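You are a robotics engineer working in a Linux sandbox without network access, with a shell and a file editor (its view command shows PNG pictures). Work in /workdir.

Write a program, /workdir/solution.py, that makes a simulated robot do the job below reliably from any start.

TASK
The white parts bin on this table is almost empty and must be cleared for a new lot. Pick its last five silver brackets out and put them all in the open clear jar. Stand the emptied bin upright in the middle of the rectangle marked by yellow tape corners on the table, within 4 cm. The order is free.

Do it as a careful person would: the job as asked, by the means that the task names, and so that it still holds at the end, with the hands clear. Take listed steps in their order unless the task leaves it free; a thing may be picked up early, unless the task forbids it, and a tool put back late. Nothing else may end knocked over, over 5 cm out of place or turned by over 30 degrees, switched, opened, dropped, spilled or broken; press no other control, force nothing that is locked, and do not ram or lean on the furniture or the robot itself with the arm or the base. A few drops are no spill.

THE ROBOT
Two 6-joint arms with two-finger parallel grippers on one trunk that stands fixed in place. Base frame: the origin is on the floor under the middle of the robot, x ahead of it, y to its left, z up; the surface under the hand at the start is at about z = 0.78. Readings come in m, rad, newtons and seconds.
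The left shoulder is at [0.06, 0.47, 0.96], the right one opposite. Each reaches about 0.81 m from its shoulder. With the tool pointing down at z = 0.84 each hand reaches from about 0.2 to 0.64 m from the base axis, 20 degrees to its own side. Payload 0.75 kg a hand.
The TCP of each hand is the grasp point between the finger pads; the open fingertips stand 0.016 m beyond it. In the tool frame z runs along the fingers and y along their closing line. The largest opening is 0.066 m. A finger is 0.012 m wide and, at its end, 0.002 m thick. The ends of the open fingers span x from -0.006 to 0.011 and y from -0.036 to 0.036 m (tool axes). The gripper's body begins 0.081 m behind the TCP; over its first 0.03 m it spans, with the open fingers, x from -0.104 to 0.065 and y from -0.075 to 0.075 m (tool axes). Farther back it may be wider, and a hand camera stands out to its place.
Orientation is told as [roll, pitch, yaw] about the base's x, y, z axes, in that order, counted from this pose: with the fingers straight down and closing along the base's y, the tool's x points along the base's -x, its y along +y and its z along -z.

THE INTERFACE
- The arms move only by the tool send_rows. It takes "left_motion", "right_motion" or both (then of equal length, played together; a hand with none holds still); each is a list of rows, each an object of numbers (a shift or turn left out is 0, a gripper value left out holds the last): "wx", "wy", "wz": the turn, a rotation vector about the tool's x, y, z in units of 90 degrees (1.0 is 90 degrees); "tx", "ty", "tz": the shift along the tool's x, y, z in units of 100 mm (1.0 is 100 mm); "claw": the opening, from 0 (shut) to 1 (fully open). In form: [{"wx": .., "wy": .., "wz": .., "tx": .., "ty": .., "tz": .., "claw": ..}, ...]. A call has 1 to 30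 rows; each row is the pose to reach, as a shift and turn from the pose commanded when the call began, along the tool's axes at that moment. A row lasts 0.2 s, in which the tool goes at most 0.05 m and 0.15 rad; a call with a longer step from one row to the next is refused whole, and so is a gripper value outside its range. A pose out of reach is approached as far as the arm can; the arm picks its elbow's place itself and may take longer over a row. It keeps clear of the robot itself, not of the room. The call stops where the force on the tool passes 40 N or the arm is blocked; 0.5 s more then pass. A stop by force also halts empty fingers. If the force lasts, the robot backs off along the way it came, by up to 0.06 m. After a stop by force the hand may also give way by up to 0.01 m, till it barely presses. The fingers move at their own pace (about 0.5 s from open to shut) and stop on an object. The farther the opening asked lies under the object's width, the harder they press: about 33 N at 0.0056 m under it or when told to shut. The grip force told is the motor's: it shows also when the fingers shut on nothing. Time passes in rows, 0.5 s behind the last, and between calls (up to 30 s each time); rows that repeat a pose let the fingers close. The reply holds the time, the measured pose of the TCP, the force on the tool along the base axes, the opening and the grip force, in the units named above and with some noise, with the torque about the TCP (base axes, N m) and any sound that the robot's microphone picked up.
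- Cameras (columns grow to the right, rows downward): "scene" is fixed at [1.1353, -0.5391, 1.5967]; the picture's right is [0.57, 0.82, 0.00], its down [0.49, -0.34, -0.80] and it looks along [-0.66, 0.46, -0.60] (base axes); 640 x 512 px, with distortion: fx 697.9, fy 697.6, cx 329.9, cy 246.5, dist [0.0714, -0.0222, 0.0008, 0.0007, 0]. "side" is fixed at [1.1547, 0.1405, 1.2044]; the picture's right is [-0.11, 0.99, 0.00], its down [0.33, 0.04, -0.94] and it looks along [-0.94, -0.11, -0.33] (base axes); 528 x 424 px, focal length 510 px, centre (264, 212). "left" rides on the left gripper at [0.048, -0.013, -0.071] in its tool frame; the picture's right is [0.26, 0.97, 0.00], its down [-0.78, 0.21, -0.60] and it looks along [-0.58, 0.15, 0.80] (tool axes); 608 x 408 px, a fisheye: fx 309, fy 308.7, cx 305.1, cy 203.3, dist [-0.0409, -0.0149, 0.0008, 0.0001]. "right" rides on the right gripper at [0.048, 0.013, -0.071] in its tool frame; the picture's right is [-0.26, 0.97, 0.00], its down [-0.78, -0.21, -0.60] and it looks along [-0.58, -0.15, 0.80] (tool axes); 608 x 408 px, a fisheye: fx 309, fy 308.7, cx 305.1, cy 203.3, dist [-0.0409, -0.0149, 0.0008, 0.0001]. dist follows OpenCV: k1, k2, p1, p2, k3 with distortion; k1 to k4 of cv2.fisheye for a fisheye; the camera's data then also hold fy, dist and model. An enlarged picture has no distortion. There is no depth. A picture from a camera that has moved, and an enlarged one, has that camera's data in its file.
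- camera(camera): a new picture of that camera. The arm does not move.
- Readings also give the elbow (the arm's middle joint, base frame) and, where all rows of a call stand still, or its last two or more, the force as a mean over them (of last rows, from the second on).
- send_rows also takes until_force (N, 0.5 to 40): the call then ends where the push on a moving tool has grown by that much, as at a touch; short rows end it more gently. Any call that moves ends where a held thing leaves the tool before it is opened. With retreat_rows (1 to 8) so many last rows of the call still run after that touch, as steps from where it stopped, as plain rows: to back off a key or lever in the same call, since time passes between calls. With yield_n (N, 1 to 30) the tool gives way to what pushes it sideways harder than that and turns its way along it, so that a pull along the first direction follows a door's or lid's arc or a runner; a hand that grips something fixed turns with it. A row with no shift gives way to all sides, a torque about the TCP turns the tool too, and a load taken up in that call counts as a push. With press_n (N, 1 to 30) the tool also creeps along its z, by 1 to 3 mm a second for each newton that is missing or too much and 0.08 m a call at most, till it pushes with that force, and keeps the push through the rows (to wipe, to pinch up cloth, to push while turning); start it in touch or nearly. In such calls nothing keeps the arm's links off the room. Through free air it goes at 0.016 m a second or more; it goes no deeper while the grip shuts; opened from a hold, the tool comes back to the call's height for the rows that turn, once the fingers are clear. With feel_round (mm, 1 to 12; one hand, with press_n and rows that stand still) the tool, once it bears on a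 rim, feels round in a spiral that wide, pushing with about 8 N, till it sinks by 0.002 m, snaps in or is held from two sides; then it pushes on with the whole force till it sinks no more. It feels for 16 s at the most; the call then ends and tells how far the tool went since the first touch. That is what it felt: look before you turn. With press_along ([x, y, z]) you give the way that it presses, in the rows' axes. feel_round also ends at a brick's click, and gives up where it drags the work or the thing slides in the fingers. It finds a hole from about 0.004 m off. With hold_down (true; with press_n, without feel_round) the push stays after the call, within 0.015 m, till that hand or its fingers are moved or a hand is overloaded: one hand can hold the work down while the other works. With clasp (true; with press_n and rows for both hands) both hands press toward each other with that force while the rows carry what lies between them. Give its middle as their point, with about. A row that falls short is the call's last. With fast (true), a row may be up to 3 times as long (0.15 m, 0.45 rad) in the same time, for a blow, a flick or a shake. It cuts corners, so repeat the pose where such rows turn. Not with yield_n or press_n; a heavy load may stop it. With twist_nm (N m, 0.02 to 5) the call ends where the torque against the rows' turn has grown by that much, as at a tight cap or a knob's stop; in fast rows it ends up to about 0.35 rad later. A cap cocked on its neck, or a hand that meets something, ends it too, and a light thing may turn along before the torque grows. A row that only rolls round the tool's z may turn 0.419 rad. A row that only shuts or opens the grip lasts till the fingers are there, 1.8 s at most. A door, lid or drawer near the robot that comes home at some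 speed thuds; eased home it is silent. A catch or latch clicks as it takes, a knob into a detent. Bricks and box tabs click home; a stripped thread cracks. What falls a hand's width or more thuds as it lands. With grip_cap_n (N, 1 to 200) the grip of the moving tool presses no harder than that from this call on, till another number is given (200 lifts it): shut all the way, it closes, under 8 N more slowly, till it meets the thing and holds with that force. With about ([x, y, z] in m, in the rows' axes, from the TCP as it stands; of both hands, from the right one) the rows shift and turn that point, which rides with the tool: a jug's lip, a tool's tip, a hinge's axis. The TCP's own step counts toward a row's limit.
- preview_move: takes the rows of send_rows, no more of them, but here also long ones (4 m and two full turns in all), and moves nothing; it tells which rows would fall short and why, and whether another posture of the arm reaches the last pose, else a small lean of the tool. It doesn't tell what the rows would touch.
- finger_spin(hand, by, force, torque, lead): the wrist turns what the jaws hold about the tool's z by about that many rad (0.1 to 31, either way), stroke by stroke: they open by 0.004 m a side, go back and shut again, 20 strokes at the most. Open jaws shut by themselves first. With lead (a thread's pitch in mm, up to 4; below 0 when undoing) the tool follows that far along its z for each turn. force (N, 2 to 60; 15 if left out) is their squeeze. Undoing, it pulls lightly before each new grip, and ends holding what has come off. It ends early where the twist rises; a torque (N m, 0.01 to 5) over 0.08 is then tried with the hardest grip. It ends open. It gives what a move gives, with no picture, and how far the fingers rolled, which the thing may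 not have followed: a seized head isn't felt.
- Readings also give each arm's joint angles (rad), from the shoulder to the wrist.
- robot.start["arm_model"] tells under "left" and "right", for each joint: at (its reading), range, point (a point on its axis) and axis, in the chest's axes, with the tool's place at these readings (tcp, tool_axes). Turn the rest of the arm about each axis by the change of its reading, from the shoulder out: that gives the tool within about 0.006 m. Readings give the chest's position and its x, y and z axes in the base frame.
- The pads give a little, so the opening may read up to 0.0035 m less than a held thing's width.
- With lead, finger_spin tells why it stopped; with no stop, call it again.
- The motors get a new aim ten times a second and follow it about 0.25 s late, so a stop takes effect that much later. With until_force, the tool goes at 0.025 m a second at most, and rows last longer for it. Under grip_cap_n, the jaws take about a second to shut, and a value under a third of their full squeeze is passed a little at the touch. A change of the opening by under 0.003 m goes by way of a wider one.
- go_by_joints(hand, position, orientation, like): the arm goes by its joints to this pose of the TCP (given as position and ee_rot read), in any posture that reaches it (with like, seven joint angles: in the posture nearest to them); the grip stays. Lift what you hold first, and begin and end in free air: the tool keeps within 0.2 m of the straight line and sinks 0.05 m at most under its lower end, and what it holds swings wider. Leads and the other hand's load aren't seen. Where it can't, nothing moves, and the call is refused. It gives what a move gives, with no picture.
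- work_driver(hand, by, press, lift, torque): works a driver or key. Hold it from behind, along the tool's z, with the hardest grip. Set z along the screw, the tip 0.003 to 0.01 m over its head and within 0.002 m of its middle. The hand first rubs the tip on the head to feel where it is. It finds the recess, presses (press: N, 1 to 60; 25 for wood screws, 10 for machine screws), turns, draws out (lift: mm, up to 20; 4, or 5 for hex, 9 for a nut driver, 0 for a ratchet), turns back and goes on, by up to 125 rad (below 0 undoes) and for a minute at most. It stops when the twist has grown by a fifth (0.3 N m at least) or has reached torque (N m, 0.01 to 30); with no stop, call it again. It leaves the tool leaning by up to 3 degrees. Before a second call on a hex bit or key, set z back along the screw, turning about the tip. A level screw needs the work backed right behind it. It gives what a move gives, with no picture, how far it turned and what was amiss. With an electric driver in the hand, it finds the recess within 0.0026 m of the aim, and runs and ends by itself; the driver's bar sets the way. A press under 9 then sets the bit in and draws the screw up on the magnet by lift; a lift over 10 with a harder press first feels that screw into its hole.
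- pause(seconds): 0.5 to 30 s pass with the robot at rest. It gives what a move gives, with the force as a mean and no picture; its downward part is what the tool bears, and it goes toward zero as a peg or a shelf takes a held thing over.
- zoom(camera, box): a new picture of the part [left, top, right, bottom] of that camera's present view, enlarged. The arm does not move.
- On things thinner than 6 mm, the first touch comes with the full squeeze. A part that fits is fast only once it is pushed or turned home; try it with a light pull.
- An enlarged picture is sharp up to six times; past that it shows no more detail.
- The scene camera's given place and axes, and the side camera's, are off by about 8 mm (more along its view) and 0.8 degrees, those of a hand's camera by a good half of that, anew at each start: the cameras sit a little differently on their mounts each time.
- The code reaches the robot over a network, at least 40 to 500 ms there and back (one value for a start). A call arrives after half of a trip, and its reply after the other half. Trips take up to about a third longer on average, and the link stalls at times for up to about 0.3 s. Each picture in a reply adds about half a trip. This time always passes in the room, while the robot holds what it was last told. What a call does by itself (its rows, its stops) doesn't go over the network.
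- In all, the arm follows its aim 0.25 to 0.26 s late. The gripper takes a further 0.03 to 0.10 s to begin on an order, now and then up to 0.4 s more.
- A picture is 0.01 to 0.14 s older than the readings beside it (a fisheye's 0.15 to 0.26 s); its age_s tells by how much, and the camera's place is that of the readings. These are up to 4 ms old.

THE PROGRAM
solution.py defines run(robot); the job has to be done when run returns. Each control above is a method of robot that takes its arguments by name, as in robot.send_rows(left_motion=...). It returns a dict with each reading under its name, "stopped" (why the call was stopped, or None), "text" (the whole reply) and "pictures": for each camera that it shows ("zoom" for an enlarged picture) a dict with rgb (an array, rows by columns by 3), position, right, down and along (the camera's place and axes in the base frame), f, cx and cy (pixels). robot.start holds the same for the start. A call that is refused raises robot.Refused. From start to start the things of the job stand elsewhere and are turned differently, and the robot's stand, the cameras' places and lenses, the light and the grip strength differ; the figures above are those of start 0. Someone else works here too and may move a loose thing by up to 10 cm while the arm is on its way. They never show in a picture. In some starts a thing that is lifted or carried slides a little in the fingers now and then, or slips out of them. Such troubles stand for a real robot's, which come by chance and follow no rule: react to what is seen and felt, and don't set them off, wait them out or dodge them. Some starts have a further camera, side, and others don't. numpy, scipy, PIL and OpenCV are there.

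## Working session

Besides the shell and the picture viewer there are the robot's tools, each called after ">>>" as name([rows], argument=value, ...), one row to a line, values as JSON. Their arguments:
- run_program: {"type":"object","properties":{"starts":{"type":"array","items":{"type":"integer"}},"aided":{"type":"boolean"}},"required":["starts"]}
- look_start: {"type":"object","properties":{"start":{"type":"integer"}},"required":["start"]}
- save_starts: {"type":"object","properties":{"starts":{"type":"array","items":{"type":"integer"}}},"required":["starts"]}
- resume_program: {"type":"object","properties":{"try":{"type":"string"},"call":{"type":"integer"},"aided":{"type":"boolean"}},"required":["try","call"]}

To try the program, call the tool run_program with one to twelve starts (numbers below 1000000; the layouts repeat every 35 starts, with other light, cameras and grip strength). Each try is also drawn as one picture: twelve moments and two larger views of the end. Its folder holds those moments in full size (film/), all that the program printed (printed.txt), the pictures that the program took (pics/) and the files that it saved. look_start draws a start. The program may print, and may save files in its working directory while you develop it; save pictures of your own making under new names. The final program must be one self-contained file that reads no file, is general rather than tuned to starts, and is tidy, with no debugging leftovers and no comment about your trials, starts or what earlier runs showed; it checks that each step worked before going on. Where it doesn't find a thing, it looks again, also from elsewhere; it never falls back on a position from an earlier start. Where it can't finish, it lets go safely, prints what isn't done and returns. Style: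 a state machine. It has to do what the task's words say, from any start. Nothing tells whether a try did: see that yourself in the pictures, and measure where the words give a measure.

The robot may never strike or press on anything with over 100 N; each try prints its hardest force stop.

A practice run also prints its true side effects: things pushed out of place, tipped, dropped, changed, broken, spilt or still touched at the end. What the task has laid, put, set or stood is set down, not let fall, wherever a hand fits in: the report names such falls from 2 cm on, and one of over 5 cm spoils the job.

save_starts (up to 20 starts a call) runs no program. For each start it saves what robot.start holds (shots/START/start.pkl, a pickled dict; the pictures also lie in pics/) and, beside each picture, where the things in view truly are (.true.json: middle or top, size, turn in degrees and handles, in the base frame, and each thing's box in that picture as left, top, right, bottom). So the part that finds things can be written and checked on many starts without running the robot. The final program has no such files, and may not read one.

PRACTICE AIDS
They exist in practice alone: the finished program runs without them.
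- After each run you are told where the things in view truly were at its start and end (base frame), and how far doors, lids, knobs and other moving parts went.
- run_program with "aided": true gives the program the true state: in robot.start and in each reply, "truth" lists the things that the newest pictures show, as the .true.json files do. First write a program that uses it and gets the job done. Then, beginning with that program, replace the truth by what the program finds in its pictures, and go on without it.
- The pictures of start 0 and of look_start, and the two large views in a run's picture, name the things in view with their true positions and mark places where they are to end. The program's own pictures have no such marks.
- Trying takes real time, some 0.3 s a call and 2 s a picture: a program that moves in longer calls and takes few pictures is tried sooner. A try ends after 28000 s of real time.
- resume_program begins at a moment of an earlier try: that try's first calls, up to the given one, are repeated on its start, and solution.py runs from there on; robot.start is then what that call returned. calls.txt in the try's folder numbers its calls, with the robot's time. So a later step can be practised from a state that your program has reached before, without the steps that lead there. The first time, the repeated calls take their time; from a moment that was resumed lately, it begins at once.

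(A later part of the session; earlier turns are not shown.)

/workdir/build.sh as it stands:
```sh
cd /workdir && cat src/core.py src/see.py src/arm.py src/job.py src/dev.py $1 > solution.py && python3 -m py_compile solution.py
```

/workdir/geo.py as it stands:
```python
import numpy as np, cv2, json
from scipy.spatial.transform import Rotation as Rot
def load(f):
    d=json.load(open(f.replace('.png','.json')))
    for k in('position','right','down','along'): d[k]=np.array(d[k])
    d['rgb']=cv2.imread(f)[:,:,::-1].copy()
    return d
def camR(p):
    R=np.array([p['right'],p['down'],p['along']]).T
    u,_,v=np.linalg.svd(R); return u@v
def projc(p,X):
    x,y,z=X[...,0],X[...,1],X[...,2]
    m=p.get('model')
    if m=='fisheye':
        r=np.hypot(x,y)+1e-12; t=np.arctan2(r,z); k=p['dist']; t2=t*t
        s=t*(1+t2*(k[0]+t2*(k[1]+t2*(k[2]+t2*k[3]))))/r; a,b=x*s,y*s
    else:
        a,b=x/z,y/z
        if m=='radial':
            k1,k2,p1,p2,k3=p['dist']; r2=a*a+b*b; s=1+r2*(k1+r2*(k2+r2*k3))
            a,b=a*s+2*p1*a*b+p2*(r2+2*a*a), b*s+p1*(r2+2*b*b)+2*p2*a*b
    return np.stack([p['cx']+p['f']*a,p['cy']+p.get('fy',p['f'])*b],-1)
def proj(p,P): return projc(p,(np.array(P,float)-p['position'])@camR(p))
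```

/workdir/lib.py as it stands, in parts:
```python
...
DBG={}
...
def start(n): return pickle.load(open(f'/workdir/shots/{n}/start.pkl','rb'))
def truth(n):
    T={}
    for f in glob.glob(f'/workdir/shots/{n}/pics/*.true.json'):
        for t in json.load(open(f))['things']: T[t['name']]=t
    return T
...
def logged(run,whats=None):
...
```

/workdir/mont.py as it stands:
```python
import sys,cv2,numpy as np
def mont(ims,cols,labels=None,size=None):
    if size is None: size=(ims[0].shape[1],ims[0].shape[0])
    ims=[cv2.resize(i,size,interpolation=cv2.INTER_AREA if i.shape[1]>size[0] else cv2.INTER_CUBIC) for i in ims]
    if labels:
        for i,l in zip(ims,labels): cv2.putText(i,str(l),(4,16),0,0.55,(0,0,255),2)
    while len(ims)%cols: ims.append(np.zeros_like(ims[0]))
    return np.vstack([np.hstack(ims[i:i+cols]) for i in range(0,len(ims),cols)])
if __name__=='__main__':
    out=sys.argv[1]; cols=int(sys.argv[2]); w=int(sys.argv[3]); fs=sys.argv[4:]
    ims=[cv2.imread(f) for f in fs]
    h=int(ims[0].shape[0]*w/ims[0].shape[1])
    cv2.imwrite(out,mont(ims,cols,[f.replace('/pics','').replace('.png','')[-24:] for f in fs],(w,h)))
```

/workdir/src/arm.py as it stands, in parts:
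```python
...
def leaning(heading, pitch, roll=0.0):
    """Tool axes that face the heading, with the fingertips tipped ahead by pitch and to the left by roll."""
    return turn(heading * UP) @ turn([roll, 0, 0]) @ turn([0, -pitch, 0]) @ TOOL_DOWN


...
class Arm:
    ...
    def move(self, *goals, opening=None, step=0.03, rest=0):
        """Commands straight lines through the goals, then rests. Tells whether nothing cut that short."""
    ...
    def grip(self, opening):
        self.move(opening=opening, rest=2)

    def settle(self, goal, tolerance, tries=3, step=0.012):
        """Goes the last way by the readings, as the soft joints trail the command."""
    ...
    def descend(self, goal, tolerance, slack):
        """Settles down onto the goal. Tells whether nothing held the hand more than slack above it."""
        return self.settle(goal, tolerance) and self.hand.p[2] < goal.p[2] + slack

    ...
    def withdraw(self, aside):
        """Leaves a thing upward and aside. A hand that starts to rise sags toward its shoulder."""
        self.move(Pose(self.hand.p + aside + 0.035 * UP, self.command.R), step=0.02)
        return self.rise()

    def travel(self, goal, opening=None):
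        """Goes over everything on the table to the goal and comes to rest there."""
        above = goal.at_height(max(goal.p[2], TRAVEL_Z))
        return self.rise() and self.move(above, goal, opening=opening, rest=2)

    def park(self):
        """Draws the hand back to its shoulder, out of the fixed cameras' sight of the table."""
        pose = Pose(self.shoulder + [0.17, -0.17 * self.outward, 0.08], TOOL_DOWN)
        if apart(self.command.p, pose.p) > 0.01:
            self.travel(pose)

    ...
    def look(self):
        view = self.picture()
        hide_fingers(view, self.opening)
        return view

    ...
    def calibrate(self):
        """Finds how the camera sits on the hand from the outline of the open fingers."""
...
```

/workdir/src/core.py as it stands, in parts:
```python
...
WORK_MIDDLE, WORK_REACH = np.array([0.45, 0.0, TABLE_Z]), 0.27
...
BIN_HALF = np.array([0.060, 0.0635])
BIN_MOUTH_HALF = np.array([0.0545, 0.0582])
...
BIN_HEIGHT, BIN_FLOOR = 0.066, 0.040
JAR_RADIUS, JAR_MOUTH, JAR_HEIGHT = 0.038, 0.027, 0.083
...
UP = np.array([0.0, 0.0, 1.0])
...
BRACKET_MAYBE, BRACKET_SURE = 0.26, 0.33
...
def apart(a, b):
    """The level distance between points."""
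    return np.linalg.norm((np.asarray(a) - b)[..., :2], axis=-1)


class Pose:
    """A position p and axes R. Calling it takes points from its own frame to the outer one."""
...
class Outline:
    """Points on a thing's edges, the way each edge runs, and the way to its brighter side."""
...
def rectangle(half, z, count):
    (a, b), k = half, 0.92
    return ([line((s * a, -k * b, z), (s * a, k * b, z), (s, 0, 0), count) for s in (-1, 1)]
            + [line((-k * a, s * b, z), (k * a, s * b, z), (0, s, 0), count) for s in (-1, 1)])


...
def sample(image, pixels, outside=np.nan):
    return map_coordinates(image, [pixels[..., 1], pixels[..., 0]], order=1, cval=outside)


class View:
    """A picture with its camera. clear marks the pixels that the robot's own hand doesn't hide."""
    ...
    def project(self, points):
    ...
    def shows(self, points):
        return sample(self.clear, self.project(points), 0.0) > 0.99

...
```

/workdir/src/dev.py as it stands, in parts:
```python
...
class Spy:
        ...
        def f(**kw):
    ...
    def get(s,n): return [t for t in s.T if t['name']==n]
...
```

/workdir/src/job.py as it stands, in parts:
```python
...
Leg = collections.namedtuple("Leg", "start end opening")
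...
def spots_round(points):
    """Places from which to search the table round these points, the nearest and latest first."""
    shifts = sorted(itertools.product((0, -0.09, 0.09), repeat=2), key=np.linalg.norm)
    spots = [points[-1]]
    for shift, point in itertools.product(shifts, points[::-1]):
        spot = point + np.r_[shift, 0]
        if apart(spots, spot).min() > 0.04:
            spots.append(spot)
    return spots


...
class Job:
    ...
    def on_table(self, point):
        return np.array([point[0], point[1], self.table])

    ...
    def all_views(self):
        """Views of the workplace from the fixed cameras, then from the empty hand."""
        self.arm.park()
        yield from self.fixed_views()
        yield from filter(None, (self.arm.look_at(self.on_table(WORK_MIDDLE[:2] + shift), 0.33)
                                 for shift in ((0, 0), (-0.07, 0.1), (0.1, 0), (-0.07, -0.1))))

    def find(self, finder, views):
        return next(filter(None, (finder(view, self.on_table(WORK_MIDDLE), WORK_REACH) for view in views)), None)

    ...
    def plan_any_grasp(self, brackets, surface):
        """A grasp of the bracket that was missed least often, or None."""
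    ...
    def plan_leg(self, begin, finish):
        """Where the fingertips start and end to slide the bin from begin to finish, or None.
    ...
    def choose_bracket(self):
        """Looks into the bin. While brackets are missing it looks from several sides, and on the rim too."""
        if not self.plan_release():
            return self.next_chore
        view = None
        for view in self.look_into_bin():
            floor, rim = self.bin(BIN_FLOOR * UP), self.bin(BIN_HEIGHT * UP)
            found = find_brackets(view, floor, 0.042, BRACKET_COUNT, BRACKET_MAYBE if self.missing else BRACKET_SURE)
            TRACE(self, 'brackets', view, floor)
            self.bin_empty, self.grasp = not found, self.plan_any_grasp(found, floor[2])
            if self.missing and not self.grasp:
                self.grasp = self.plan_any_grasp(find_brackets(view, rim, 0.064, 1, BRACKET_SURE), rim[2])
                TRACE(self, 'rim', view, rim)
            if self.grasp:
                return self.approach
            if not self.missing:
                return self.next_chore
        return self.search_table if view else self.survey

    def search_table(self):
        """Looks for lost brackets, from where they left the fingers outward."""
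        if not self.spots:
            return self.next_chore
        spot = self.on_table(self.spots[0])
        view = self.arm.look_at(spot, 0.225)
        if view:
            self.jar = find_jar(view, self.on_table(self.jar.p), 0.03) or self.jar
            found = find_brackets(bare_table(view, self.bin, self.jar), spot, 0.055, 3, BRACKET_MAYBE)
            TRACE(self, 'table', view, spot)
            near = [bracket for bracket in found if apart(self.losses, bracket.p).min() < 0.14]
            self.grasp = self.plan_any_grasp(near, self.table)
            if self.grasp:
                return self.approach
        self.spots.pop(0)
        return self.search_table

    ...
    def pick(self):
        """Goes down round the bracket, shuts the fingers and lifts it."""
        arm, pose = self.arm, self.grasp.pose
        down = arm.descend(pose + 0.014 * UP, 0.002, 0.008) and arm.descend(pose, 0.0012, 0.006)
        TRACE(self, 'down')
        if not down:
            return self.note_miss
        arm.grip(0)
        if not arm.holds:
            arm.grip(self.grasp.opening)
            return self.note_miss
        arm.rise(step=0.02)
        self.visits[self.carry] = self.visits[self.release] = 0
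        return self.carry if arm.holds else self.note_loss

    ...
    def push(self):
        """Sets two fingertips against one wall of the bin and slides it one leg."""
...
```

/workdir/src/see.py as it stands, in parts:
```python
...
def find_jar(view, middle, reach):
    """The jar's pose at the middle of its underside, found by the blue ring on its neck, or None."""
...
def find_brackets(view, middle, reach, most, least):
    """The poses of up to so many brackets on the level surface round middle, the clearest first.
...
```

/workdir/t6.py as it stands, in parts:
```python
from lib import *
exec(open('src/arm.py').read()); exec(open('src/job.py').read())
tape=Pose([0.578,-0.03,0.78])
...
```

View /workdir/v/a.png

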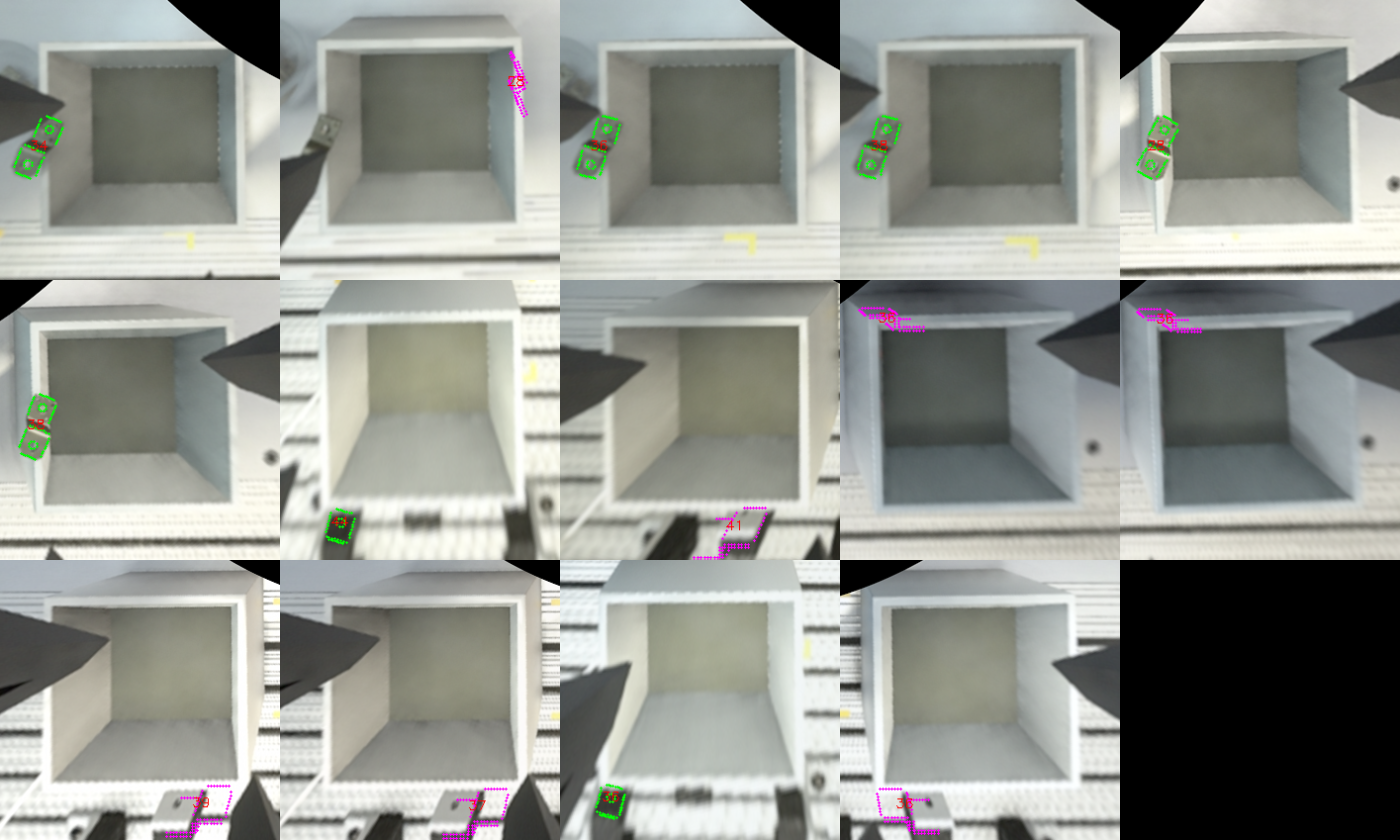

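```bash
cd /workdir && cat >> src/see.py <<'E'


def find_on_rim(view, bin_pose):
    """A list with the bracket that lies on the bin's white rim and darkens it, if there is one."""
    rim = bin_pose(Outline(*rectangle((BIN_HALF + BIN_MOUTH_HALF) / 2, BIN_HEIGHT, 50)).points)
    shade = np.where(view.shows(rim), sample(view.shading, view.project(rim)), np.inf)
    dark = rim[shade < np.median(shade) - 0.3]
    DBG['dark'] = len(dark)
    found = find_brackets(view, np.median(dark, axis=0), 0.015, 1, BRACKET_SURE) if len(dark) > 2 else []
    return [bracket for bracket in found if (apart(dark, bracket.p) < 0.01).sum() > 2]
E
cat > t14.py <<'E'
from lib import *
for run in ('020_start3','022_start3','022_start10','022_start22','022_start13','022_start2','022_start1','022_start16','020_start0','020_start6','020_start7'):
    out=[]
    for v,e in logged('runs/'+run,('brackets',)):
        br=[t for t in e['truth'] if t['name']=='steel bracket' and t['centre'][2]>0.835]
        DBG.pop('brackets',None); f=find_on_rim(v,Pose(*e['bin']))
        out.append(('*' if br else '')+str(DBG['dark'])+(f"({DBG['brackets'][0][0]:.2f})" if 'brackets' in DBG else '')+('FOUND' if f else ''))
    print(run,' '.join(out))
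E
timeout 560 python3 t14.py
```

```text
020_start3 0 0 0 0 0 *12(0.31) *14(0.35)FOUND *13(0.34)FOUND *9(0.23) *17(0.36)FOUND *19(0.37)FOUND *19(0.28) *18(0.38)FOUND *19(0.37)FOUND *19(0.42)FOUND 22(0.20) 0 18(0.21) 18(0.18) 0 4(0.25) 24(0.24) 0 15(0.29) 18(0.24) 36(0.16) 0 11(0.27) 9(0.23) 10(0.29) 1 19(0.21) 0 8(0.27) 30(0.26) 25(0.25) 26(0.26) 7(0.25) 0 7(0.28) 27(0.29) 0 0 9(0.30) 26(0.27) 21(0.25) 0
022_start3 0 0 0 0 0 0 0 0 0 0 0 0 0 0 0 0 0 0 0 21(0.20) 0 18(0.19) 20(0.20) 39(0.23) 31(0.27) 28(0.21) 0
022_start10 0 0 0 0 0 0 0 2 0 0 0 0 0 0 0 0 0 0 0 0 0 0 2 1 0 0 0 0 0 18(0.31) 1 17(0.26) 3(0.19) 2 0
022_start22 0 0 0 0 0 0 0 0 0 0 0 0 0 0 0 0 0 0 0 0 0 0 0 0 0 0 0 0 0 0 0 32(0.20) 0 7(0.18) 29(0.20) 28(0.20) 18(0.17) 0 0 12(0.16) 8(0.22) 0 0 0
022_start13 0 0 0 0 0 0 0 0 0 0 0 0 0 0 0 0 0 0 0 0 17(0.22) 0 18(0.19) 1 6(0.21) 8(0.26) 7(0.25) 0 0 8(0.27) 7(0.22) 0 0
022_start2 0 0 0 0 0 0 0 0 0 0 0 0 0 0 0 0 0 0 0 2 0 0 0 1 0 0 0
022_start1 0 0 0 0 0 0 0 0 0 0 0 0 0 0 45(0.19) 0 0 0 48(0.19) 0 0 0 5(0.22) 0 0 0 0 49(0.19) 0 0 0 0 0 0 0 0
022_start16 0 0 0 0 0 0 0 0 0 0 0 0 0 0 0 0 0 0 0 0 0 0 0 0 0 0 0 40(0.20) 0 16(0.17) 25(0.20) 23(0.20)
020_start0 0 0 0 0 0 0 0 0 0 0
020_start6 0 0 0 0 0 0 0 0 0 0 0 0 0 0 0 0 1 0 1 0 1 0 1 0 20(0.17) 0 11(0.17) 10(0.16) 5(0.25) 29(0.27) 0 0
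020_start7 0 0 0 0 0 0 0 0 0 0 0 0 0 0 0 0 0 0 29(0.17) 0 15(0.17) 12(0.20) 55(0.18) 0 26(0.18) 30(0.18) 0 0 0 0
```

```bash
cd /workdir && python3 - <<'E'
p='src/job.py'; s=open(p).read()
s=s.replace("self.plan_any_grasp(find_brackets(view, rim, 0.064, 1, BRACKET_SURE), rim[2])","self.plan_any_grasp(find_on_rim(view, self.bin), rim[2])")
s=s.replace('''    shifts = sorted(itertools.product((0, -0.09, 0.09), repeat=2), key=np.linalg.norm)
    spots = [points[-1]]
    for shift, point in itertools.product(shifts, points[::-1]):
        spot = point + np.r_[shift, 0]
        if apart(spots, spot).min() > 0.04:
''','''    shifts = sorted(itertools.product((0, -0.08, 0.08, -0.16, 0.16), repeat=2), key=np.linalg.norm)
    spots = [points[-1]]
    for shift, point in itertools.product(shifts[:-4], points[::-1]):
        spot = point + np.r_[shift, 0]
        if apart(spots, spot).min() > 0.045 and apart(spot, WORK_MIDDLE) < 0.2:
''')
s=s.replace("apart(self.losses, bracket.p).min() < 0.14]","apart(self.losses, bracket.p).min() < 0.2]")
s=s.replace('''        down = arm.descend(pose + 0.014 * UP, 0.002, 0.008) and arm.descend(pose, 0.0012, 0.006)
''','''        slack = 0.006 if self.grasp.surface > self.table + 0.01 else 0.009
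        down = arm.descend(pose + 0.014 * UP, 0.002, 0.008) and arm.descend(pose, 0.0012, slack)
''')
open(p,'w').write(s)
E
cat > t15.py <<'E'
from lib import *
st=start(0)
S=View(st['pictures']['scene']); D=View(st['pictures']['side'])
im=st['pictures']['side']['rgb'][:,:,::-1]
cv2.imwrite('v/a.png',np.ascontiguousarray(im))
print([(k,t.get('centre')) for k,t in truth(0).items()])
E
python3 t15.py
```

```text
[('steel bracket', [0.442, 0.082, 0.824]), ('sample jar', [0.398, -0.031, 0.821]), ('white parts bin', [0.42, 0.1, 0.813]), ('yellow tape marks', None), ('jar lid', [0.4, -0.15, 0.787]), ('rusty bracket', [0.65, 0.315, 0.784]), ('pocket tray', [0.582, 0.48, 0.784])]
```

View /workdir/v/a.png

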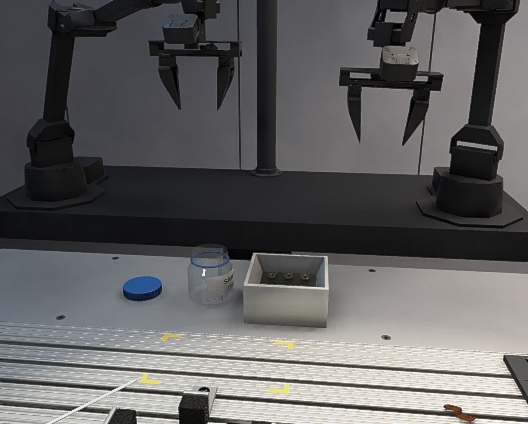

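```bash
cd /workdir && cat > t15.py <<'E'
from lib import *
from scipy.optimize import least_squares
st=start(0)
S=View(st['pictures']['scene'])
def at(px,z): 
    r=least_squares(lambda q:S.project(np.r_[q,z])-px,[0.6,-0.2]); return r.x.round(3)
print('base',at((185,510),0.80))
for z in (0.9,1.0,1.05,1.1,1.15,1.2,1.25): print(z,'neck',at((118,350),z),'head',at((190,240),z),at((215,228),z))
E
python3 t15.py; ls runs/022_start3/film | head -20; python3 mont.py v/a.png 2 608 start0/pics/000_right.png $(ls runs/022_start3/pics/*right.png | sed -n '20p')
```

```text
base [ 0.607 -0.395]
0.9 neck [ 0.395 -0.383] head [ 0.215 -0.188] [ 0.207 -0.137]
1.0 neck [ 0.501 -0.405] head [ 0.347 -0.238] [ 0.34  -0.195]
1.05 neck [ 0.554 -0.416] head [ 0.413 -0.264] [ 0.407 -0.224]
1.1 neck [ 0.607 -0.428] head [ 0.479 -0.289] [ 0.474 -0.252]
1.15 neck [ 0.661 -0.439] head [ 0.545 -0.314] [ 0.54  -0.281]
1.2 neck [ 0.714 -0.45 ] head [ 0.611 -0.339] [ 0.607 -0.31 ]
1.25 neck [ 0.767 -0.461] head [ 0.677 -0.364] [ 0.673 -0.339]
00_0s.png
01_41s.png
02_78s.png
03_133s.png
04_198s.png
05_295s.png
06_384s.png
07_398s.png
08_446s.png
09_460s.png
10_518s.png
11_585s.png
```

View /workdir/v/a.png

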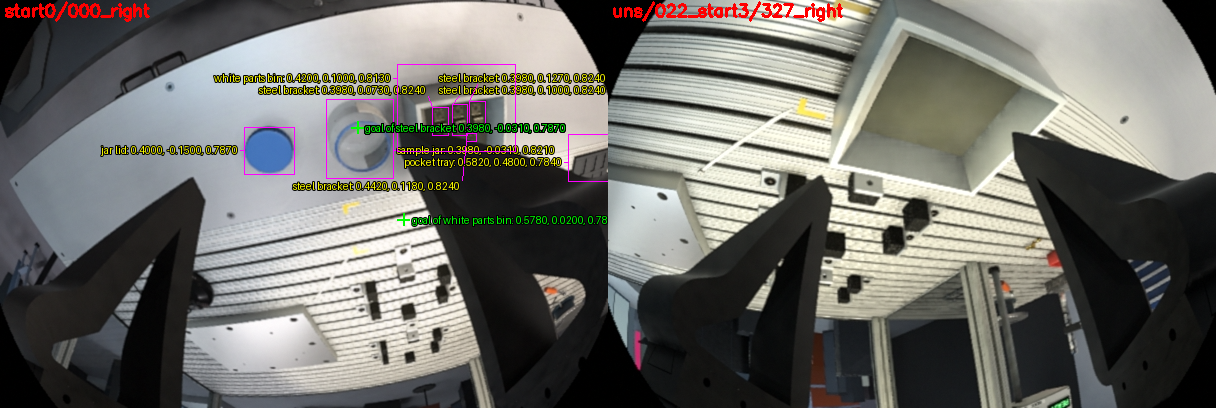

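```bash
cd /workdir && cat > hook_moved.py <<'E'
def shove_jar(job,shift):
    S=job.robot; S.tag='quiet'
    arm=job.arm if job.arm.side=='right' else job.idle; other=job.idle if arm is job.arm else job.arm
    other.park(); arm.calibrate()
    axes=leaning(0.0,0.0)
    p=job.jar(JAR_HEIGHT*UP)+[0,-0.0285,-0.012]
    arm.travel(Pose(p+0.05*UP,axes),0.03); v=arm.look(); f=find_jar(v,job.on_table(job.jar.p),0.05)
    p=f(JAR_HEIGHT*UP)+[0,-0.0285,-0.012]
    arm.settle(Pose(p+0.02*UP,axes),0.002); arm.settle(Pose(p,axes),0.002); arm.grip(0)
    c=arm.command; arm.move(c+0.018*UP,c+0.018*UP+shift,c+shift+0.001*UP,step=0.01,rest=2); arm.grip(0.025); arm.withdraw(0.0); arm.park(); S.camera(camera='scene')
    print('  jar shoved',shift,[(t['centre'],t['tilt']) for t in S.get('sample jar')])
def shove_bin(job,shift):
    S=job.robot; S.tag='quiet'; keep=job.tape; job.tape=Pose([0,0,0]); job.idle.park()
    for part in (shift*[0,1,0],shift*[1,0,0]):
        if np.linalg.norm(part)<0.012: continue
        job.bin=job.find(find_bin,job.all_views()); job.leg=job.plan_leg(job.bin.p,job.bin.p+part)
        if job.leg: job.push()
        else: print('  no leg',part)
    job.arm.park(); S.camera(camera='scene'); job.tape=keep; job.jams=0
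    print('  bin shoved',shift,[(t['centre'],t['yaw']) for t in S.get('white parts bin')])
def HOOK(job):
    S=job.robot; rng=np.random.default_rng(int(abs(S.start['left_position'][0])*1e4)+SEED)
    mode=MODES[int(rng.integers(len(MODES)))]; print('  mode',mode)
    def once(name,nth,what):
        real=getattr(job,name); count=[0]
        def state():
            count[0]+=1
            if count[0]==nth:
                r=what()
                if r: return r
            return real()
        state.__name__=name; setattr(job,name,state)
        job.agenda=[(state if c==real else c,s) for c,s in job.agenda]
    def rand(a0=0,a1=360,r0=0.05,r1=0.1):
        a=np.radians(rng.uniform(a0,a1)); return (rng.uniform(r0,r1)*np.array([np.cos(a),np.sin(a),0])).round(3)
    def real_jar():
        old=job.jar; arm=job.arm; shove_jar(job,rand(*[(-50,10),(190,235)][rng.integers(2)],0.07)); job.jar=old
    def real_bin():
        old=job.bin; shove_bin(job,rand(0,190,0.07)); job.bin=old
    def real_bin_late():
        old=job.bin; shove_bin(job,rand(0,190,0.07)); job.bin=old
    def fake_bin():
        s=rand(r0=0.02); print('  belief bin',s); job.bin=job.bin+s
        if job.grasp: job.grasp=job.grasp._replace(pose=job.grasp.pose+s,bracket=job.grasp.bracket+s)
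    def fake_leg():
        s=rand(r0=0.02); print('  belief leg',s); job.bin=job.bin+s; job.leg=Leg(job.leg.start+s,job.leg.end+s,job.leg.opening)
    def fake_jar():
        s=rand(r0=0.02); print('  belief jar',s); job.jar=job.jar+s
    if 'jar' in mode: once('choose_bracket',int(rng.integers(1,4)),real_jar)
    if 'bin' in mode: once('approach',int(rng.integers(1,5)),real_bin)
    if 'belief' in mode:
        once('approach',int(rng.integers(1,5)),fake_bin); once('carry',int(rng.integers(1,5)),fake_jar); once('push',int(rng.integers(1,3)),fake_leg)
SEED=0
MODES=['jar','bin','belief','jar','bin']
E
sh build.sh hook_moved.py && echo ok
```

```text
ok
```

>>> run_program(starts=[0,1,2,4,6,7,8,11,14,15], aided=true)

```text
start 0: the program ran to its end; ended at 240 s after 173 calls; force stops 0; side effects: none; picture: runs/023_start0/film.png
truly, at the start (base frame, m): steel bracket middle [0.398, 0.1, 0.824], turned 0.0 degrees; sample jar middle [0.398, -0.031, 0.821], turned 178.0 degrees; steel bracket middle [0.398, 0.127, 0.824], turned 0.0 degrees; steel bracket middle [0.398, 0.073, 0.824], turned 0.0 degrees; steel bracket middle [0.442, 0.118, 0.824], turned 0.0 degrees; steel bracket middle [0.442, 0.082, 0.824], turned 0.0 degrees; white parts bin middle [0.42, 0.1, 0.813], turned -90.0 degrees; yellow tape marks top [0.578, 0.02, 0.78], turned -90.0 degrees; jar lid middle [0.4, -0.15, 0.787], turned -90.0 degrees; rusty bracket middle [0.65, 0.315, 0.784], turned -127.0 degrees; pocket tray middle [0.582, 0.48, 0.784], turned -90.0 degrees
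truly, at the end (base frame, m): steel bracket middle [0.385, -0.029, 0.79], turned -50.0 degrees; sample jar middle [0.398, -0.031, 0.821], turned 178.0 degrees; steel bracket middle [0.393, -0.038, 0.788], turned -70.0 degrees; steel bracket middle [0.407, -0.029, 0.789], turned -56.0 degrees; steel bracket middle [0.415, -0.034, 0.798], turned -111.0 degrees; steel bracket middle [0.421, -0.047, 0.792], turned -137.0 degrees; white parts bin middle [0.557, 0.021, 0.813], turned -89.0 degrees; yellow tape marks top [0.578, 0.02, 0.78], turned -90.0 degrees; jar lid middle [0.4, -0.15, 0.787], turned -90.0 degrees
truly, parts that move: left cupboard right door turns from 0 (shut) to 100 (open) degrees: 0 at the start, 0 to 0 on the way, 0 at the end; index button slides from 0 (shut) to 3 (open) mm: -0 at the start, -0 to -0 on the way, -0 at the end
  mode belief
  belief bin [0.044 0.032 0.   ]
  belief jar [-0.029  0.006  0.   ]
  belief leg [0.052 0.04  0.   ]
visits next_chore:3 prepare:2 survey:2 choose_bracket:7 approach:6 note_miss:1 pick:5 carry:6 release:5 plan_push:4 push:3 finish:1

start 1: the program ran to its end; ended at 317 s after 207 calls; force stops 0; side effects: none; picture: runs/023_start1/film.png
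truly, at the start (base frame, m): steel bracket middle [0.398, 0.05, 0.824], turned 0.0 degrees; sample jar middle [0.394, -0.101, 0.821], turned -115.0 degrees; steel bracket middle [0.398, 0.077, 0.824], turned 0.0 degrees; steel bracket middle [0.398, 0.023, 0.824], turned 0.0 degrees; steel bracket middle [0.442, 0.068, 0.824], turned 0.0 degrees; steel bracket middle [0.442, 0.032, 0.824], turned 0.0 degrees; white parts bin middle [0.42, 0.05, 0.813], turned -90.0 degrees; yellow tape marks top [0.578, -0.03, 0.78], turned -90.0 degrees; jar lid middle [0.4, -0.2, 0.787], turned -90.0 degrees; rusty bracket middle [0.65, 0.265, 0.784], turned -127.0 degrees
truly, at the end (base frame, m): steel bracket middle [0.375, -0.116, 0.788], turned -76.0 degrees; sample jar middle [0.388, -0.104, 0.821], turned -115.0 degrees; steel bracket middle [0.393, -0.106, 0.791], turned -84.0 degrees; steel bracket middle [0.397, -0.114, 0.789], turned 56.0 degrees; steel bracket middle [0.408, -0.121, 0.791], turned -113.0 degrees; steel bracket middle [0.375, -0.111, 0.79], turned -74.0 degrees; white parts bin middle [0.57, -0.031, 0.813], turned -90.0 degrees; yellow tape marks top [0.578, -0.03, 0.78], turned -90.0 degrees; jar lid middle [0.4, -0.2, 0.787], turned -90.0 degrees
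truly, parts that move: left cupboard right door turns from 0 (shut) to 100 (open) degrees: 0 at the start, 0 to 0 on the way, 0 at the end; index button slides from 0 (shut) to 3 (open) mm: -0 at the start, -0 to -0 on the way, -0 at the end
  mode bin
  bin shoved [0.05  0.074 0.   ] [([0.468, 0.126, 0.813], -91.0)]
  MOVED 109 pick tcp [0.49  0.161 0.843] bracket [0.448, 0.166, 0.828] -11/75 d4
  MOVED 112 pick tcp [0.488 0.16  0.84 ] bracket [0.445, 0.162, 0.827] -10/90 d4
  MOVED 113 pick tcp [0.477 0.163 0.927] bracket [0.442, 0.162, 0.827] -15/90 d3
  MOVED 119 release tcp [ 0.386 -0.1    0.871] jar [0.389, -0.105, 0.821] -115/0 d4
visits next_chore:3 prepare:2 survey:2 choose_bracket:7 approach:6 note_miss:1 pick:5 carry:6 release:6 plan_push:4 push:3 finish:1

start 2: the program ran to its end; ended at 280 s after 205 calls; force stops 0; side effects: none; picture: runs/023_start2/film.png
truly, at the start (base frame, m): steel bracket middle [0.398, 0.05, 0.824], turned 0.0 degrees; sample jar middle [0.405, -0.076, 0.821], turned -100.0 degrees; steel bracket middle [0.398, 0.077, 0.824], turned 0.0 degrees; steel bracket middle [0.398, 0.023, 0.824], turned 0.0 degrees; steel bracket middle [0.442, 0.068, 0.824], turned 0.0 degrees; steel bracket middle [0.442, 0.032, 0.824], turned 0.0 degrees; white parts bin middle [0.42, 0.05, 0.813], turned -90.0 degrees; yellow tape marks top [0.578, -0.03, 0.78], turned -90.0 degrees; jar lid middle [0.4, -0.2, 0.787], turned -90.0 degrees; rusty bracket middle [0.65, 0.265, 0.784], turned -127.0 degrees
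truly, at the end (base frame, m): steel bracket middle [0.411, -0.091, 0.789], turned 127.0 degrees; sample jar middle [0.405, -0.077, 0.821], turned -100.0 degrees; steel bracket middle [0.416, -0.073, 0.796], turned 45.0 degrees; steel bracket middle [0.396, -0.065, 0.789], turned -56.0 degrees; steel bracket middle [0.405, -0.088, 0.792], turned -93.0 degrees; steel bracket middle [0.413, -0.085, 0.793], turned -75.0 degrees; white parts bin middle [0.565, -0.034, 0.813], turned -94.0 degrees; yellow tape marks top [0.578, -0.03, 0.78], turned -90.0 degrees; jar lid middle [0.4, -0.2, 0.787], turned -90.0 degrees
truly, parts that move: left cupboard right door turns from 0 (shut) to 100 (open) degrees: 0 at the start, 0 to 0 on the way, 0 at the end; sample button slides from 0 (shut) to 2 (open) mm: -0 at the start, -0 to -0 on the way, -0 at the end
  mode bin
  bin shoved [0.048 0.053 0.   ] [([0.475, 0.115, 0.813], -92.0)]
  MOVED 142 pick tcp [0.451 0.154 0.858] bin [0.474, 0.12, 0.813] -93/0 d4
  !! 142 pick tcp [0.451 0.154 0.858] ['stopped in row 4 (left hand): the held thing left the tool; the commanded pose is now the measured one']
visits next_chore:3 prepare:2 survey:2 choose_bracket:8 approach:7 note_miss:2 pick:5 carry:5 release:5 plan_push:4 push:3 finish:1

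start 4: the program ran to its end; ended at 262 s after 196 calls; force stops 0; side effects: none; picture: runs/023_start4/film.png
truly, at the start (base frame, m): steel bracket middle [0.398, 0.1, 0.824], turned 0.0 degrees; sample jar middle [0.406, -0.03, 0.821], turned -80.0 degrees; steel bracket middle [0.398, 0.127, 0.824], turned 0.0 degrees; steel bracket middle [0.398, 0.073, 0.824], turned 0.0 degrees; steel bracket middle [0.442, 0.118, 0.824], turned 0.0 degrees; steel bracket middle [0.442, 0.082, 0.824], turned 0.0 degrees; white parts bin middle [0.42, 0.1, 0.813], turned -90.0 degrees; yellow tape marks top [0.578, 0.02, 0.78], turned -90.0 degrees; jar lid middle [0.4, -0.15, 0.787], turned -90.0 degrees; rusty bracket middle [0.65, 0.315, 0.784], turned -127.0 degrees; pocket tray middle [0.582, 0.48, 0.784], turned -90.0 degrees
truly, at the end (base frame, m): steel bracket middle [0.406, -0.029, 0.788], turned -57.0 degrees; sample jar middle [0.406, -0.03, 0.821], turned -80.0 degrees; steel bracket middle [0.408, -0.034, 0.8], turned -44.0 degrees; steel bracket middle [0.386, -0.026, 0.79], turned -94.0 degrees; steel bracket middle [0.416, -0.042, 0.793], turned -67.0 degrees; steel bracket middle [0.415, -0.044, 0.791], turned -67.0 degrees; white parts bin middle [0.574, 0.017, 0.813], turned -92.0 degrees; yellow tape marks top [0.578, 0.02, 0.78], turned -90.0 degrees; jar lid middle [0.4, -0.15, 0.787], turned -90.0 degrees
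truly, parts that move: left cupboard right door turns from 0 (shut) to 100 (open) degrees: 0 at the start, 0 to 0 on the way, 0 at the end; index button slides from 0 (shut) to 3 (open) mm: -0 at the start, -0 to -0 on the way, -0 at the end
  mode bin
  bin shoved [-0.071  0.051  0.   ] [([0.351, 0.146, 0.813], -89.0)]
  MOVED 92 pick tcp [0.374 0.121 0.837] bracket [0.381, 0.166, 0.824] -60/0 d7
  MOVED 133 pick tcp [0.332 0.168 0.838] bin [0.348, 0.163, 0.813] -97/0 d20
visits next_chore:3 prepare:2 survey:2 choose_bracket:7 approach:6 pick:5 carry:5 release:5 note_miss:1 plan_push:4 push:3 finish:1

start 6: the program ran to its end; ended at 305 s after 193 calls; force stops 0; side effects: none; picture: runs/023_start6/film.png
truly, at the start (base frame, m): steel bracket middle [0.398, 0.05, 0.824], turned 0.0 degrees; sample jar middle [0.4, -0.074, 0.821], turned -73.0 degrees; steel bracket middle [0.398, 0.077, 0.824], turned 0.0 degrees; steel bracket middle [0.398, 0.023, 0.824], turned 0.0 degrees; steel bracket middle [0.442, 0.068, 0.824], turned 0.0 degrees; steel bracket middle [0.442, 0.032, 0.824], turned 0.0 degrees; white parts bin middle [0.42, 0.05, 0.813], turned -90.0 degrees; yellow tape marks top [0.578, -0.03, 0.78], turned -90.0 degrees; jar lid middle [0.4, -0.2, 0.787], turned -90.0 degrees
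truly, at the end (base frame, m): steel bracket middle [0.401, -0.078, 0.789], turned -59.0 degrees; sample jar middle [0.4, -0.074, 0.821], turned -73.0 degrees; steel bracket middle [0.417, -0.075, 0.788], turned 112.0 degrees; steel bracket middle [0.392, -0.061, 0.789], turned -59.0 degrees; steel bracket middle [0.378, -0.071, 0.791], turned -94.0 degrees; steel bracket middle [0.409, -0.09, 0.794], turned -58.0 degrees; white parts bin middle [0.57, -0.036, 0.813], turned -94.0 degrees; yellow tape marks top [0.578, -0.03, 0.78], turned -90.0 degrees; jar lid middle [0.4, -0.2, 0.787], turned -90.0 degrees
truly, parts that move: left cupboard right door turns from 0 (shut) to 100 (open) degrees: 0 at the start, 0 to 0 on the way, 0 at the end; index button slides from 0 (shut) to 3 (open) mm: -0 at the start, -0 to -0 on the way, -0 at the end
  mode bin
  bin shoved [0.053 0.051 0.   ] [([0.477, 0.098, 0.813], -90.0)]
visits next_chore:3 prepare:2 survey:2 choose_bracket:7 approach:6 pick:5 carry:5 release:5 note_miss:1 plan_push:4 push:3 finish:1

start 7: the program ran to its end; ended at 211 s after 174 calls; force stops 0; side effects: none; picture: runs/023_start7/film.png
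truly, at the start (base frame, m): steel bracket middle [0.398, 0.1, 0.824], turned 0.0 degrees; sample jar middle [0.399, -0.027, 0.821], turned -78.0 degrees; steel bracket middle [0.398, 0.127, 0.824], turned 0.0 degrees; steel bracket middle [0.398, 0.073, 0.824], turned 0.0 degrees; steel bracket middle [0.442, 0.118, 0.824], turned 0.0 degrees; steel bracket middle [0.442, 0.082, 0.824], turned 0.0 degrees; white parts bin middle [0.42, 0.1, 0.813], turned -90.0 degrees; yellow tape marks top [0.578, 0.02, 0.78], turned -90.0 degrees; jar lid middle [0.4, -0.15, 0.787], turned -90.0 degrees; rusty bracket middle [0.65, 0.315, 0.784], turned -127.0 degrees; pocket tray middle [0.582, 0.48, 0.784], turned -90.0 degrees
truly, at the end (base frame, m): steel bracket middle [0.391, -0.043, 0.788], turned -49.0 degrees; sample jar middle [0.398, -0.027, 0.821], turned -78.0 degrees; steel bracket middle [0.407, -0.029, 0.788], turned -21.0 degrees; steel bracket middle [0.4, -0.023, 0.79], turned -78.0 degrees; steel bracket middle [0.38, -0.048, 0.791], turned -53.0 degrees; steel bracket middle [0.407, -0.052, 0.798], turned 30.0 degrees; white parts bin middle [0.559, 0.012, 0.813], turned -92.0 degrees; yellow tape marks top [0.578, 0.02, 0.78], turned -90.0 degrees; jar lid middle [0.4, -0.15, 0.787], turned -90.0 degrees
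truly, parts that move: left cupboard right door turns from 0 (shut) to 100 (open) degrees: 0 at the start, 0 to 0 on the way, 0 at the end; index button slides from 0 (shut) to 3 (open) mm: -0 at the start, -0 to -0 on the way, -0 at the end
  mode belief
  belief bin [ 0.034 -0.027  0.   ]
  belief jar [ 0.027 -0.023  0.   ]
  belief leg [-0.009  0.045  0.   ]
visits next_chore:3 prepare:2 survey:2 choose_bracket:7 approach:6 pick:5 carry:6 release:5 note_miss:1 plan_push:4 push:3 finish:1

start 8: the program ran to its end; ended at 375 s after 250 calls; force stops 0; side effects: sample jar was pushed out of place; picture: runs/023_start8/film.png
truly, at the start (base frame, m): steel bracket middle [0.398, 0.05, 0.824], turned 0.0 degrees; sample jar middle [0.395, -0.099, 0.821], turned -84.0 degrees; steel bracket middle [0.398, 0.077, 0.824], turned 0.0 degrees; steel bracket middle [0.398, 0.023, 0.824], turned 0.0 degrees; steel bracket middle [0.442, 0.068, 0.824], turned 0.0 degrees; steel bracket middle [0.442, 0.032, 0.824], turned 0.0 degrees; white parts bin middle [0.42, 0.05, 0.813], turned -90.0 degrees; yellow tape marks top [0.578, -0.03, 0.78], turned -90.0 degrees; jar lid middle [0.4, -0.2, 0.787], turned -90.0 degrees
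truly, at the end (base frame, m): steel bracket middle [0.349, -0.169, 0.789], turned -107.0 degrees; sample jar middle [0.329, -0.163, 0.821], turned -98.0 degrees; steel bracket middle [0.329, -0.147, 0.789], turned 44.0 degrees; steel bracket middle [0.332, -0.177, 0.789], turned -71.0 degrees; steel bracket middle [0.334, -0.173, 0.792], turned -55.0 degrees; steel bracket middle [0.334, -0.17, 0.794], turned -60.0 degrees; white parts bin middle [0.576, -0.017, 0.813], turned -90.0 degrees; yellow tape marks top [0.578, -0.03, 0.78], turned -90.0 degrees; jar lid middle [0.4, -0.2, 0.787], turned -90.0 degrees
truly, parts that move: lamp button slides from 0 (shut) to 2 (open) mm: -0 at the start, -0 to -0 on the way, -0 at the end; left cupboard right door turns from 0 (shut) to 100 (open) degrees: 0 at the start, 0 to 0 on the way, 0 at the end
  mode jar
  jar shoved [-0.072 -0.059  0.   ] [([0.329, -0.163, 0.821], 0)]
visits next_chore:3 prepare:2 survey:2 choose_bracket:6 approach:5 pick:5 carry:13 release:11 plan_push:3 push:2 finish:1

start 11: the program ran to its end; ended at 239 s after 171 calls; force stops 0; side effects: none; picture: runs/023_start11/film.png
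truly, at the start (base frame, m): steel bracket middle [0.398, 0.05, 0.824], turned 0.0 degrees; sample jar middle [0.404, -0.067, 0.821], turned -177.0 degrees; steel bracket middle [0.398, 0.077, 0.824], turned 0.0 degrees; steel bracket middle [0.398, 0.023, 0.824], turned 0.0 degrees; steel bracket middle [0.442, 0.068, 0.824], turned 0.0 degrees; steel bracket middle [0.442, 0.032, 0.824], turned 0.0 degrees; white parts bin middle [0.42, 0.05, 0.813], turned -90.0 degrees; yellow tape marks top [0.578, -0.03, 0.78], turned -90.0 degrees; jar lid middle [0.4, -0.2, 0.787], turned -90.0 degrees
truly, at the end (base frame, m): steel bracket middle [0.405, -0.048, 0.791], turned 7.0 degrees; sample jar middle [0.404, -0.067, 0.821], turned -177.0 degrees; steel bracket middle [0.409, -0.079, 0.788], turned -102.0 degrees; steel bracket middle [0.405, -0.074, 0.79], turned -70.0 degrees; steel bracket middle [0.405, -0.071, 0.801], turned -57.0 degrees; steel bracket middle [0.403, -0.069, 0.792], turned -58.0 degrees; white parts bin middle [0.558, -0.037, 0.813], turned -90.0 degrees; yellow tape marks top [0.578, -0.03, 0.78], turned -90.0 degrees; jar lid middle [0.4, -0.2, 0.787], turned -90.0 degrees
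truly, parts that move: left cupboard right door turns from 0 (shut) to 100 (open) degrees: 0 at the start, 0 to 0 on the way, 0 at the end; index button slides from 0 (shut) to 3 (open) mm: -0 at the start, -0 to -0 on the way, -0 at the end
  mode bin
  bin shoved [0.079 0.005 0.   ] [([0.502, 0.051, 0.813], -89.0)]
visits next_chore:3 prepare:2 survey:2 choose_bracket:7 approach:6 pick:5 carry:5 release:5 note_miss:1 plan_push:3 push:2 finish:1

start 14: the program ran to its end; ended at 269 s after 201 calls; force stops 0; side effects: none; picture: runs/023_start14/film.png
truly, at the start (base frame, m): steel bracket middle [0.398, 0.05, 0.824], turned 0.0 degrees; sample jar middle [0.395, -0.1, 0.821], turned -3.0 degrees; steel bracket middle [0.398, 0.077, 0.824], turned 0.0 degrees; steel bracket middle [0.398, 0.023, 0.824], turned 0.0 degrees; steel bracket middle [0.442, 0.068, 0.824], turned 0.0 degrees; steel bracket middle [0.442, 0.032, 0.824], turned 0.0 degrees; white parts bin middle [0.42, 0.05, 0.813], turned -90.0 degrees; yellow tape marks top [0.578, -0.03, 0.78], turned -90.0 degrees; jar lid middle [0.4, -0.2, 0.787], turned -90.0 degrees; rusty bracket middle [0.65, 0.265, 0.784], turned -127.0 degrees; pocket tray middle [0.582, 0.43, 0.784], turned -90.0 degrees; black bracket middle [0.705, 0.315, 0.784], turned -65.0 degrees
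truly, at the end (base frame, m): steel bracket middle [0.405, -0.109, 0.789], turned -58.0 degrees; sample jar middle [0.395, -0.1, 0.821], turned -3.0 degrees; steel bracket middle [0.379, -0.106, 0.793], turned -121.0 degrees; steel bracket middle [0.392, -0.095, 0.789], turned -59.0 degrees; steel bracket middle [0.404, -0.114, 0.8], turned -51.0 degrees; steel bracket middle [0.395, -0.101, 0.796], turned -58.0 degrees; white parts bin middle [0.566, -0.037, 0.813], turned -93.0 degrees; yellow tape marks top [0.578, -0.03, 0.78], turned -90.0 degrees; jar lid middle [0.4, -0.2, 0.787], turned -90.0 degrees
truly, parts that move: left cupboard right door turns from 0 (shut) to 100 (open) degrees: 0 at the start, 0 to 0 on the way, 0 at the end; index button slides from 0 (shut) to 3 (open) mm: -0 at the start, -0 to -0 on the way, -0 at the end
  mode bin
  bin shoved [-0.029  0.069  0.   ] [([0.378, 0.124, 0.813], -100.0)]
  MOVED 73 pick tcp [0.342 0.107 0.928] bracket [0.407, 0.147, 0.824] -74/0 d4; bracket [0.392, 0.104, 0.824] -11/0 d4; bin [0.374, 0.126, 0.813] -101/0 d4
visits next_chore:3 prepare:2 survey:2 choose_bracket:7 approach:6 note_miss:1 pick:5 carry:5 release:5 plan_push:4 push:3 finish:1

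start 15: the program ran to its end; ended at 318 s after 223 calls; force stops 0; side effects: none; picture: runs/023_start15/film.png
truly, at the start (base frame, m): steel bracket middle [0.398, 0.05, 0.824], turned 0.0 degrees; sample jar middle [0.396, -0.093, 0.821], turned 38.0 degrees; steel bracket middle [0.398, 0.077, 0.824], turned 0.0 degrees; steel bracket middle [0.398, 0.023, 0.824], turned 0.0 degrees; steel bracket middle [0.442, 0.068, 0.824], turned 0.0 degrees; steel bracket middle [0.442, 0.032, 0.824], turned 0.0 degrees; white parts bin middle [0.42, 0.05, 0.813], turned -90.0 degrees; yellow tape marks top [0.578, -0.03, 0.78], turned -90.0 degrees; jar lid middle [0.4, -0.2, 0.787], turned -90.0 degrees; rusty bracket middle [0.65, 0.265, 0.784], turned -127.0 degrees; pocket tray middle [0.582, 0.43, 0.784], turned -90.0 degrees; black bracket middle [0.705, 0.315, 0.784], turned -65.0 degrees
truly, at the end (base frame, m): steel bracket middle [0.408, -0.081, 0.788], turned 135.0 degrees; sample jar middle [0.396, -0.093, 0.821], turned 38.0 degrees; steel bracket middle [0.391, -0.104, 0.788], turned -101.0 degrees; steel bracket middle [0.399, -0.097, 0.79], turned -53.0 degrees; steel bracket middle [0.396, -0.099, 0.801], turned -69.0 degrees; steel bracket middle [0.397, -0.096, 0.792], turned -53.0 degrees; white parts bin middle [0.568, -0.031, 0.813], turned -89.0 degrees; yellow tape marks top [0.578, -0.03, 0.78], turned -90.0 degrees; jar lid middle [0.4, -0.2, 0.787], turned -90.0 degrees
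truly, parts that move: lamp button slides from 0 (shut) to 2 (open) mm: -0 at the start, -0 to -0 on the way, -0 at the end; left cupboard right door turns from 0 (shut) to 100 (open) degrees: 0 at the start, 0 to 0 on the way, 0 at the end
  mode bin
  bin shoved [-0.08   0.035  0.   ] [([0.337, 0.093, 0.813], -100.0)]
  MOVED 94 pick tcp [0.301 0.078 0.929] bracket [0.353, 0.072, 0.824] -11/0 d4; bin [0.334, 0.095, 0.813] -101/0 d4
  MOVED 113 pick tcp [0.356 0.071 0.839] bracket [0.369, 0.111, 0.824] -68/0 d3; bin [0.334, 0.091, 0.813] -101/0 d4
visits next_chore:3 prepare:2 survey:2 choose_bracket:9 approach:8 pick:7 carry:5 release:5 note_miss:3 plan_push:4 push:3 finish:1
```

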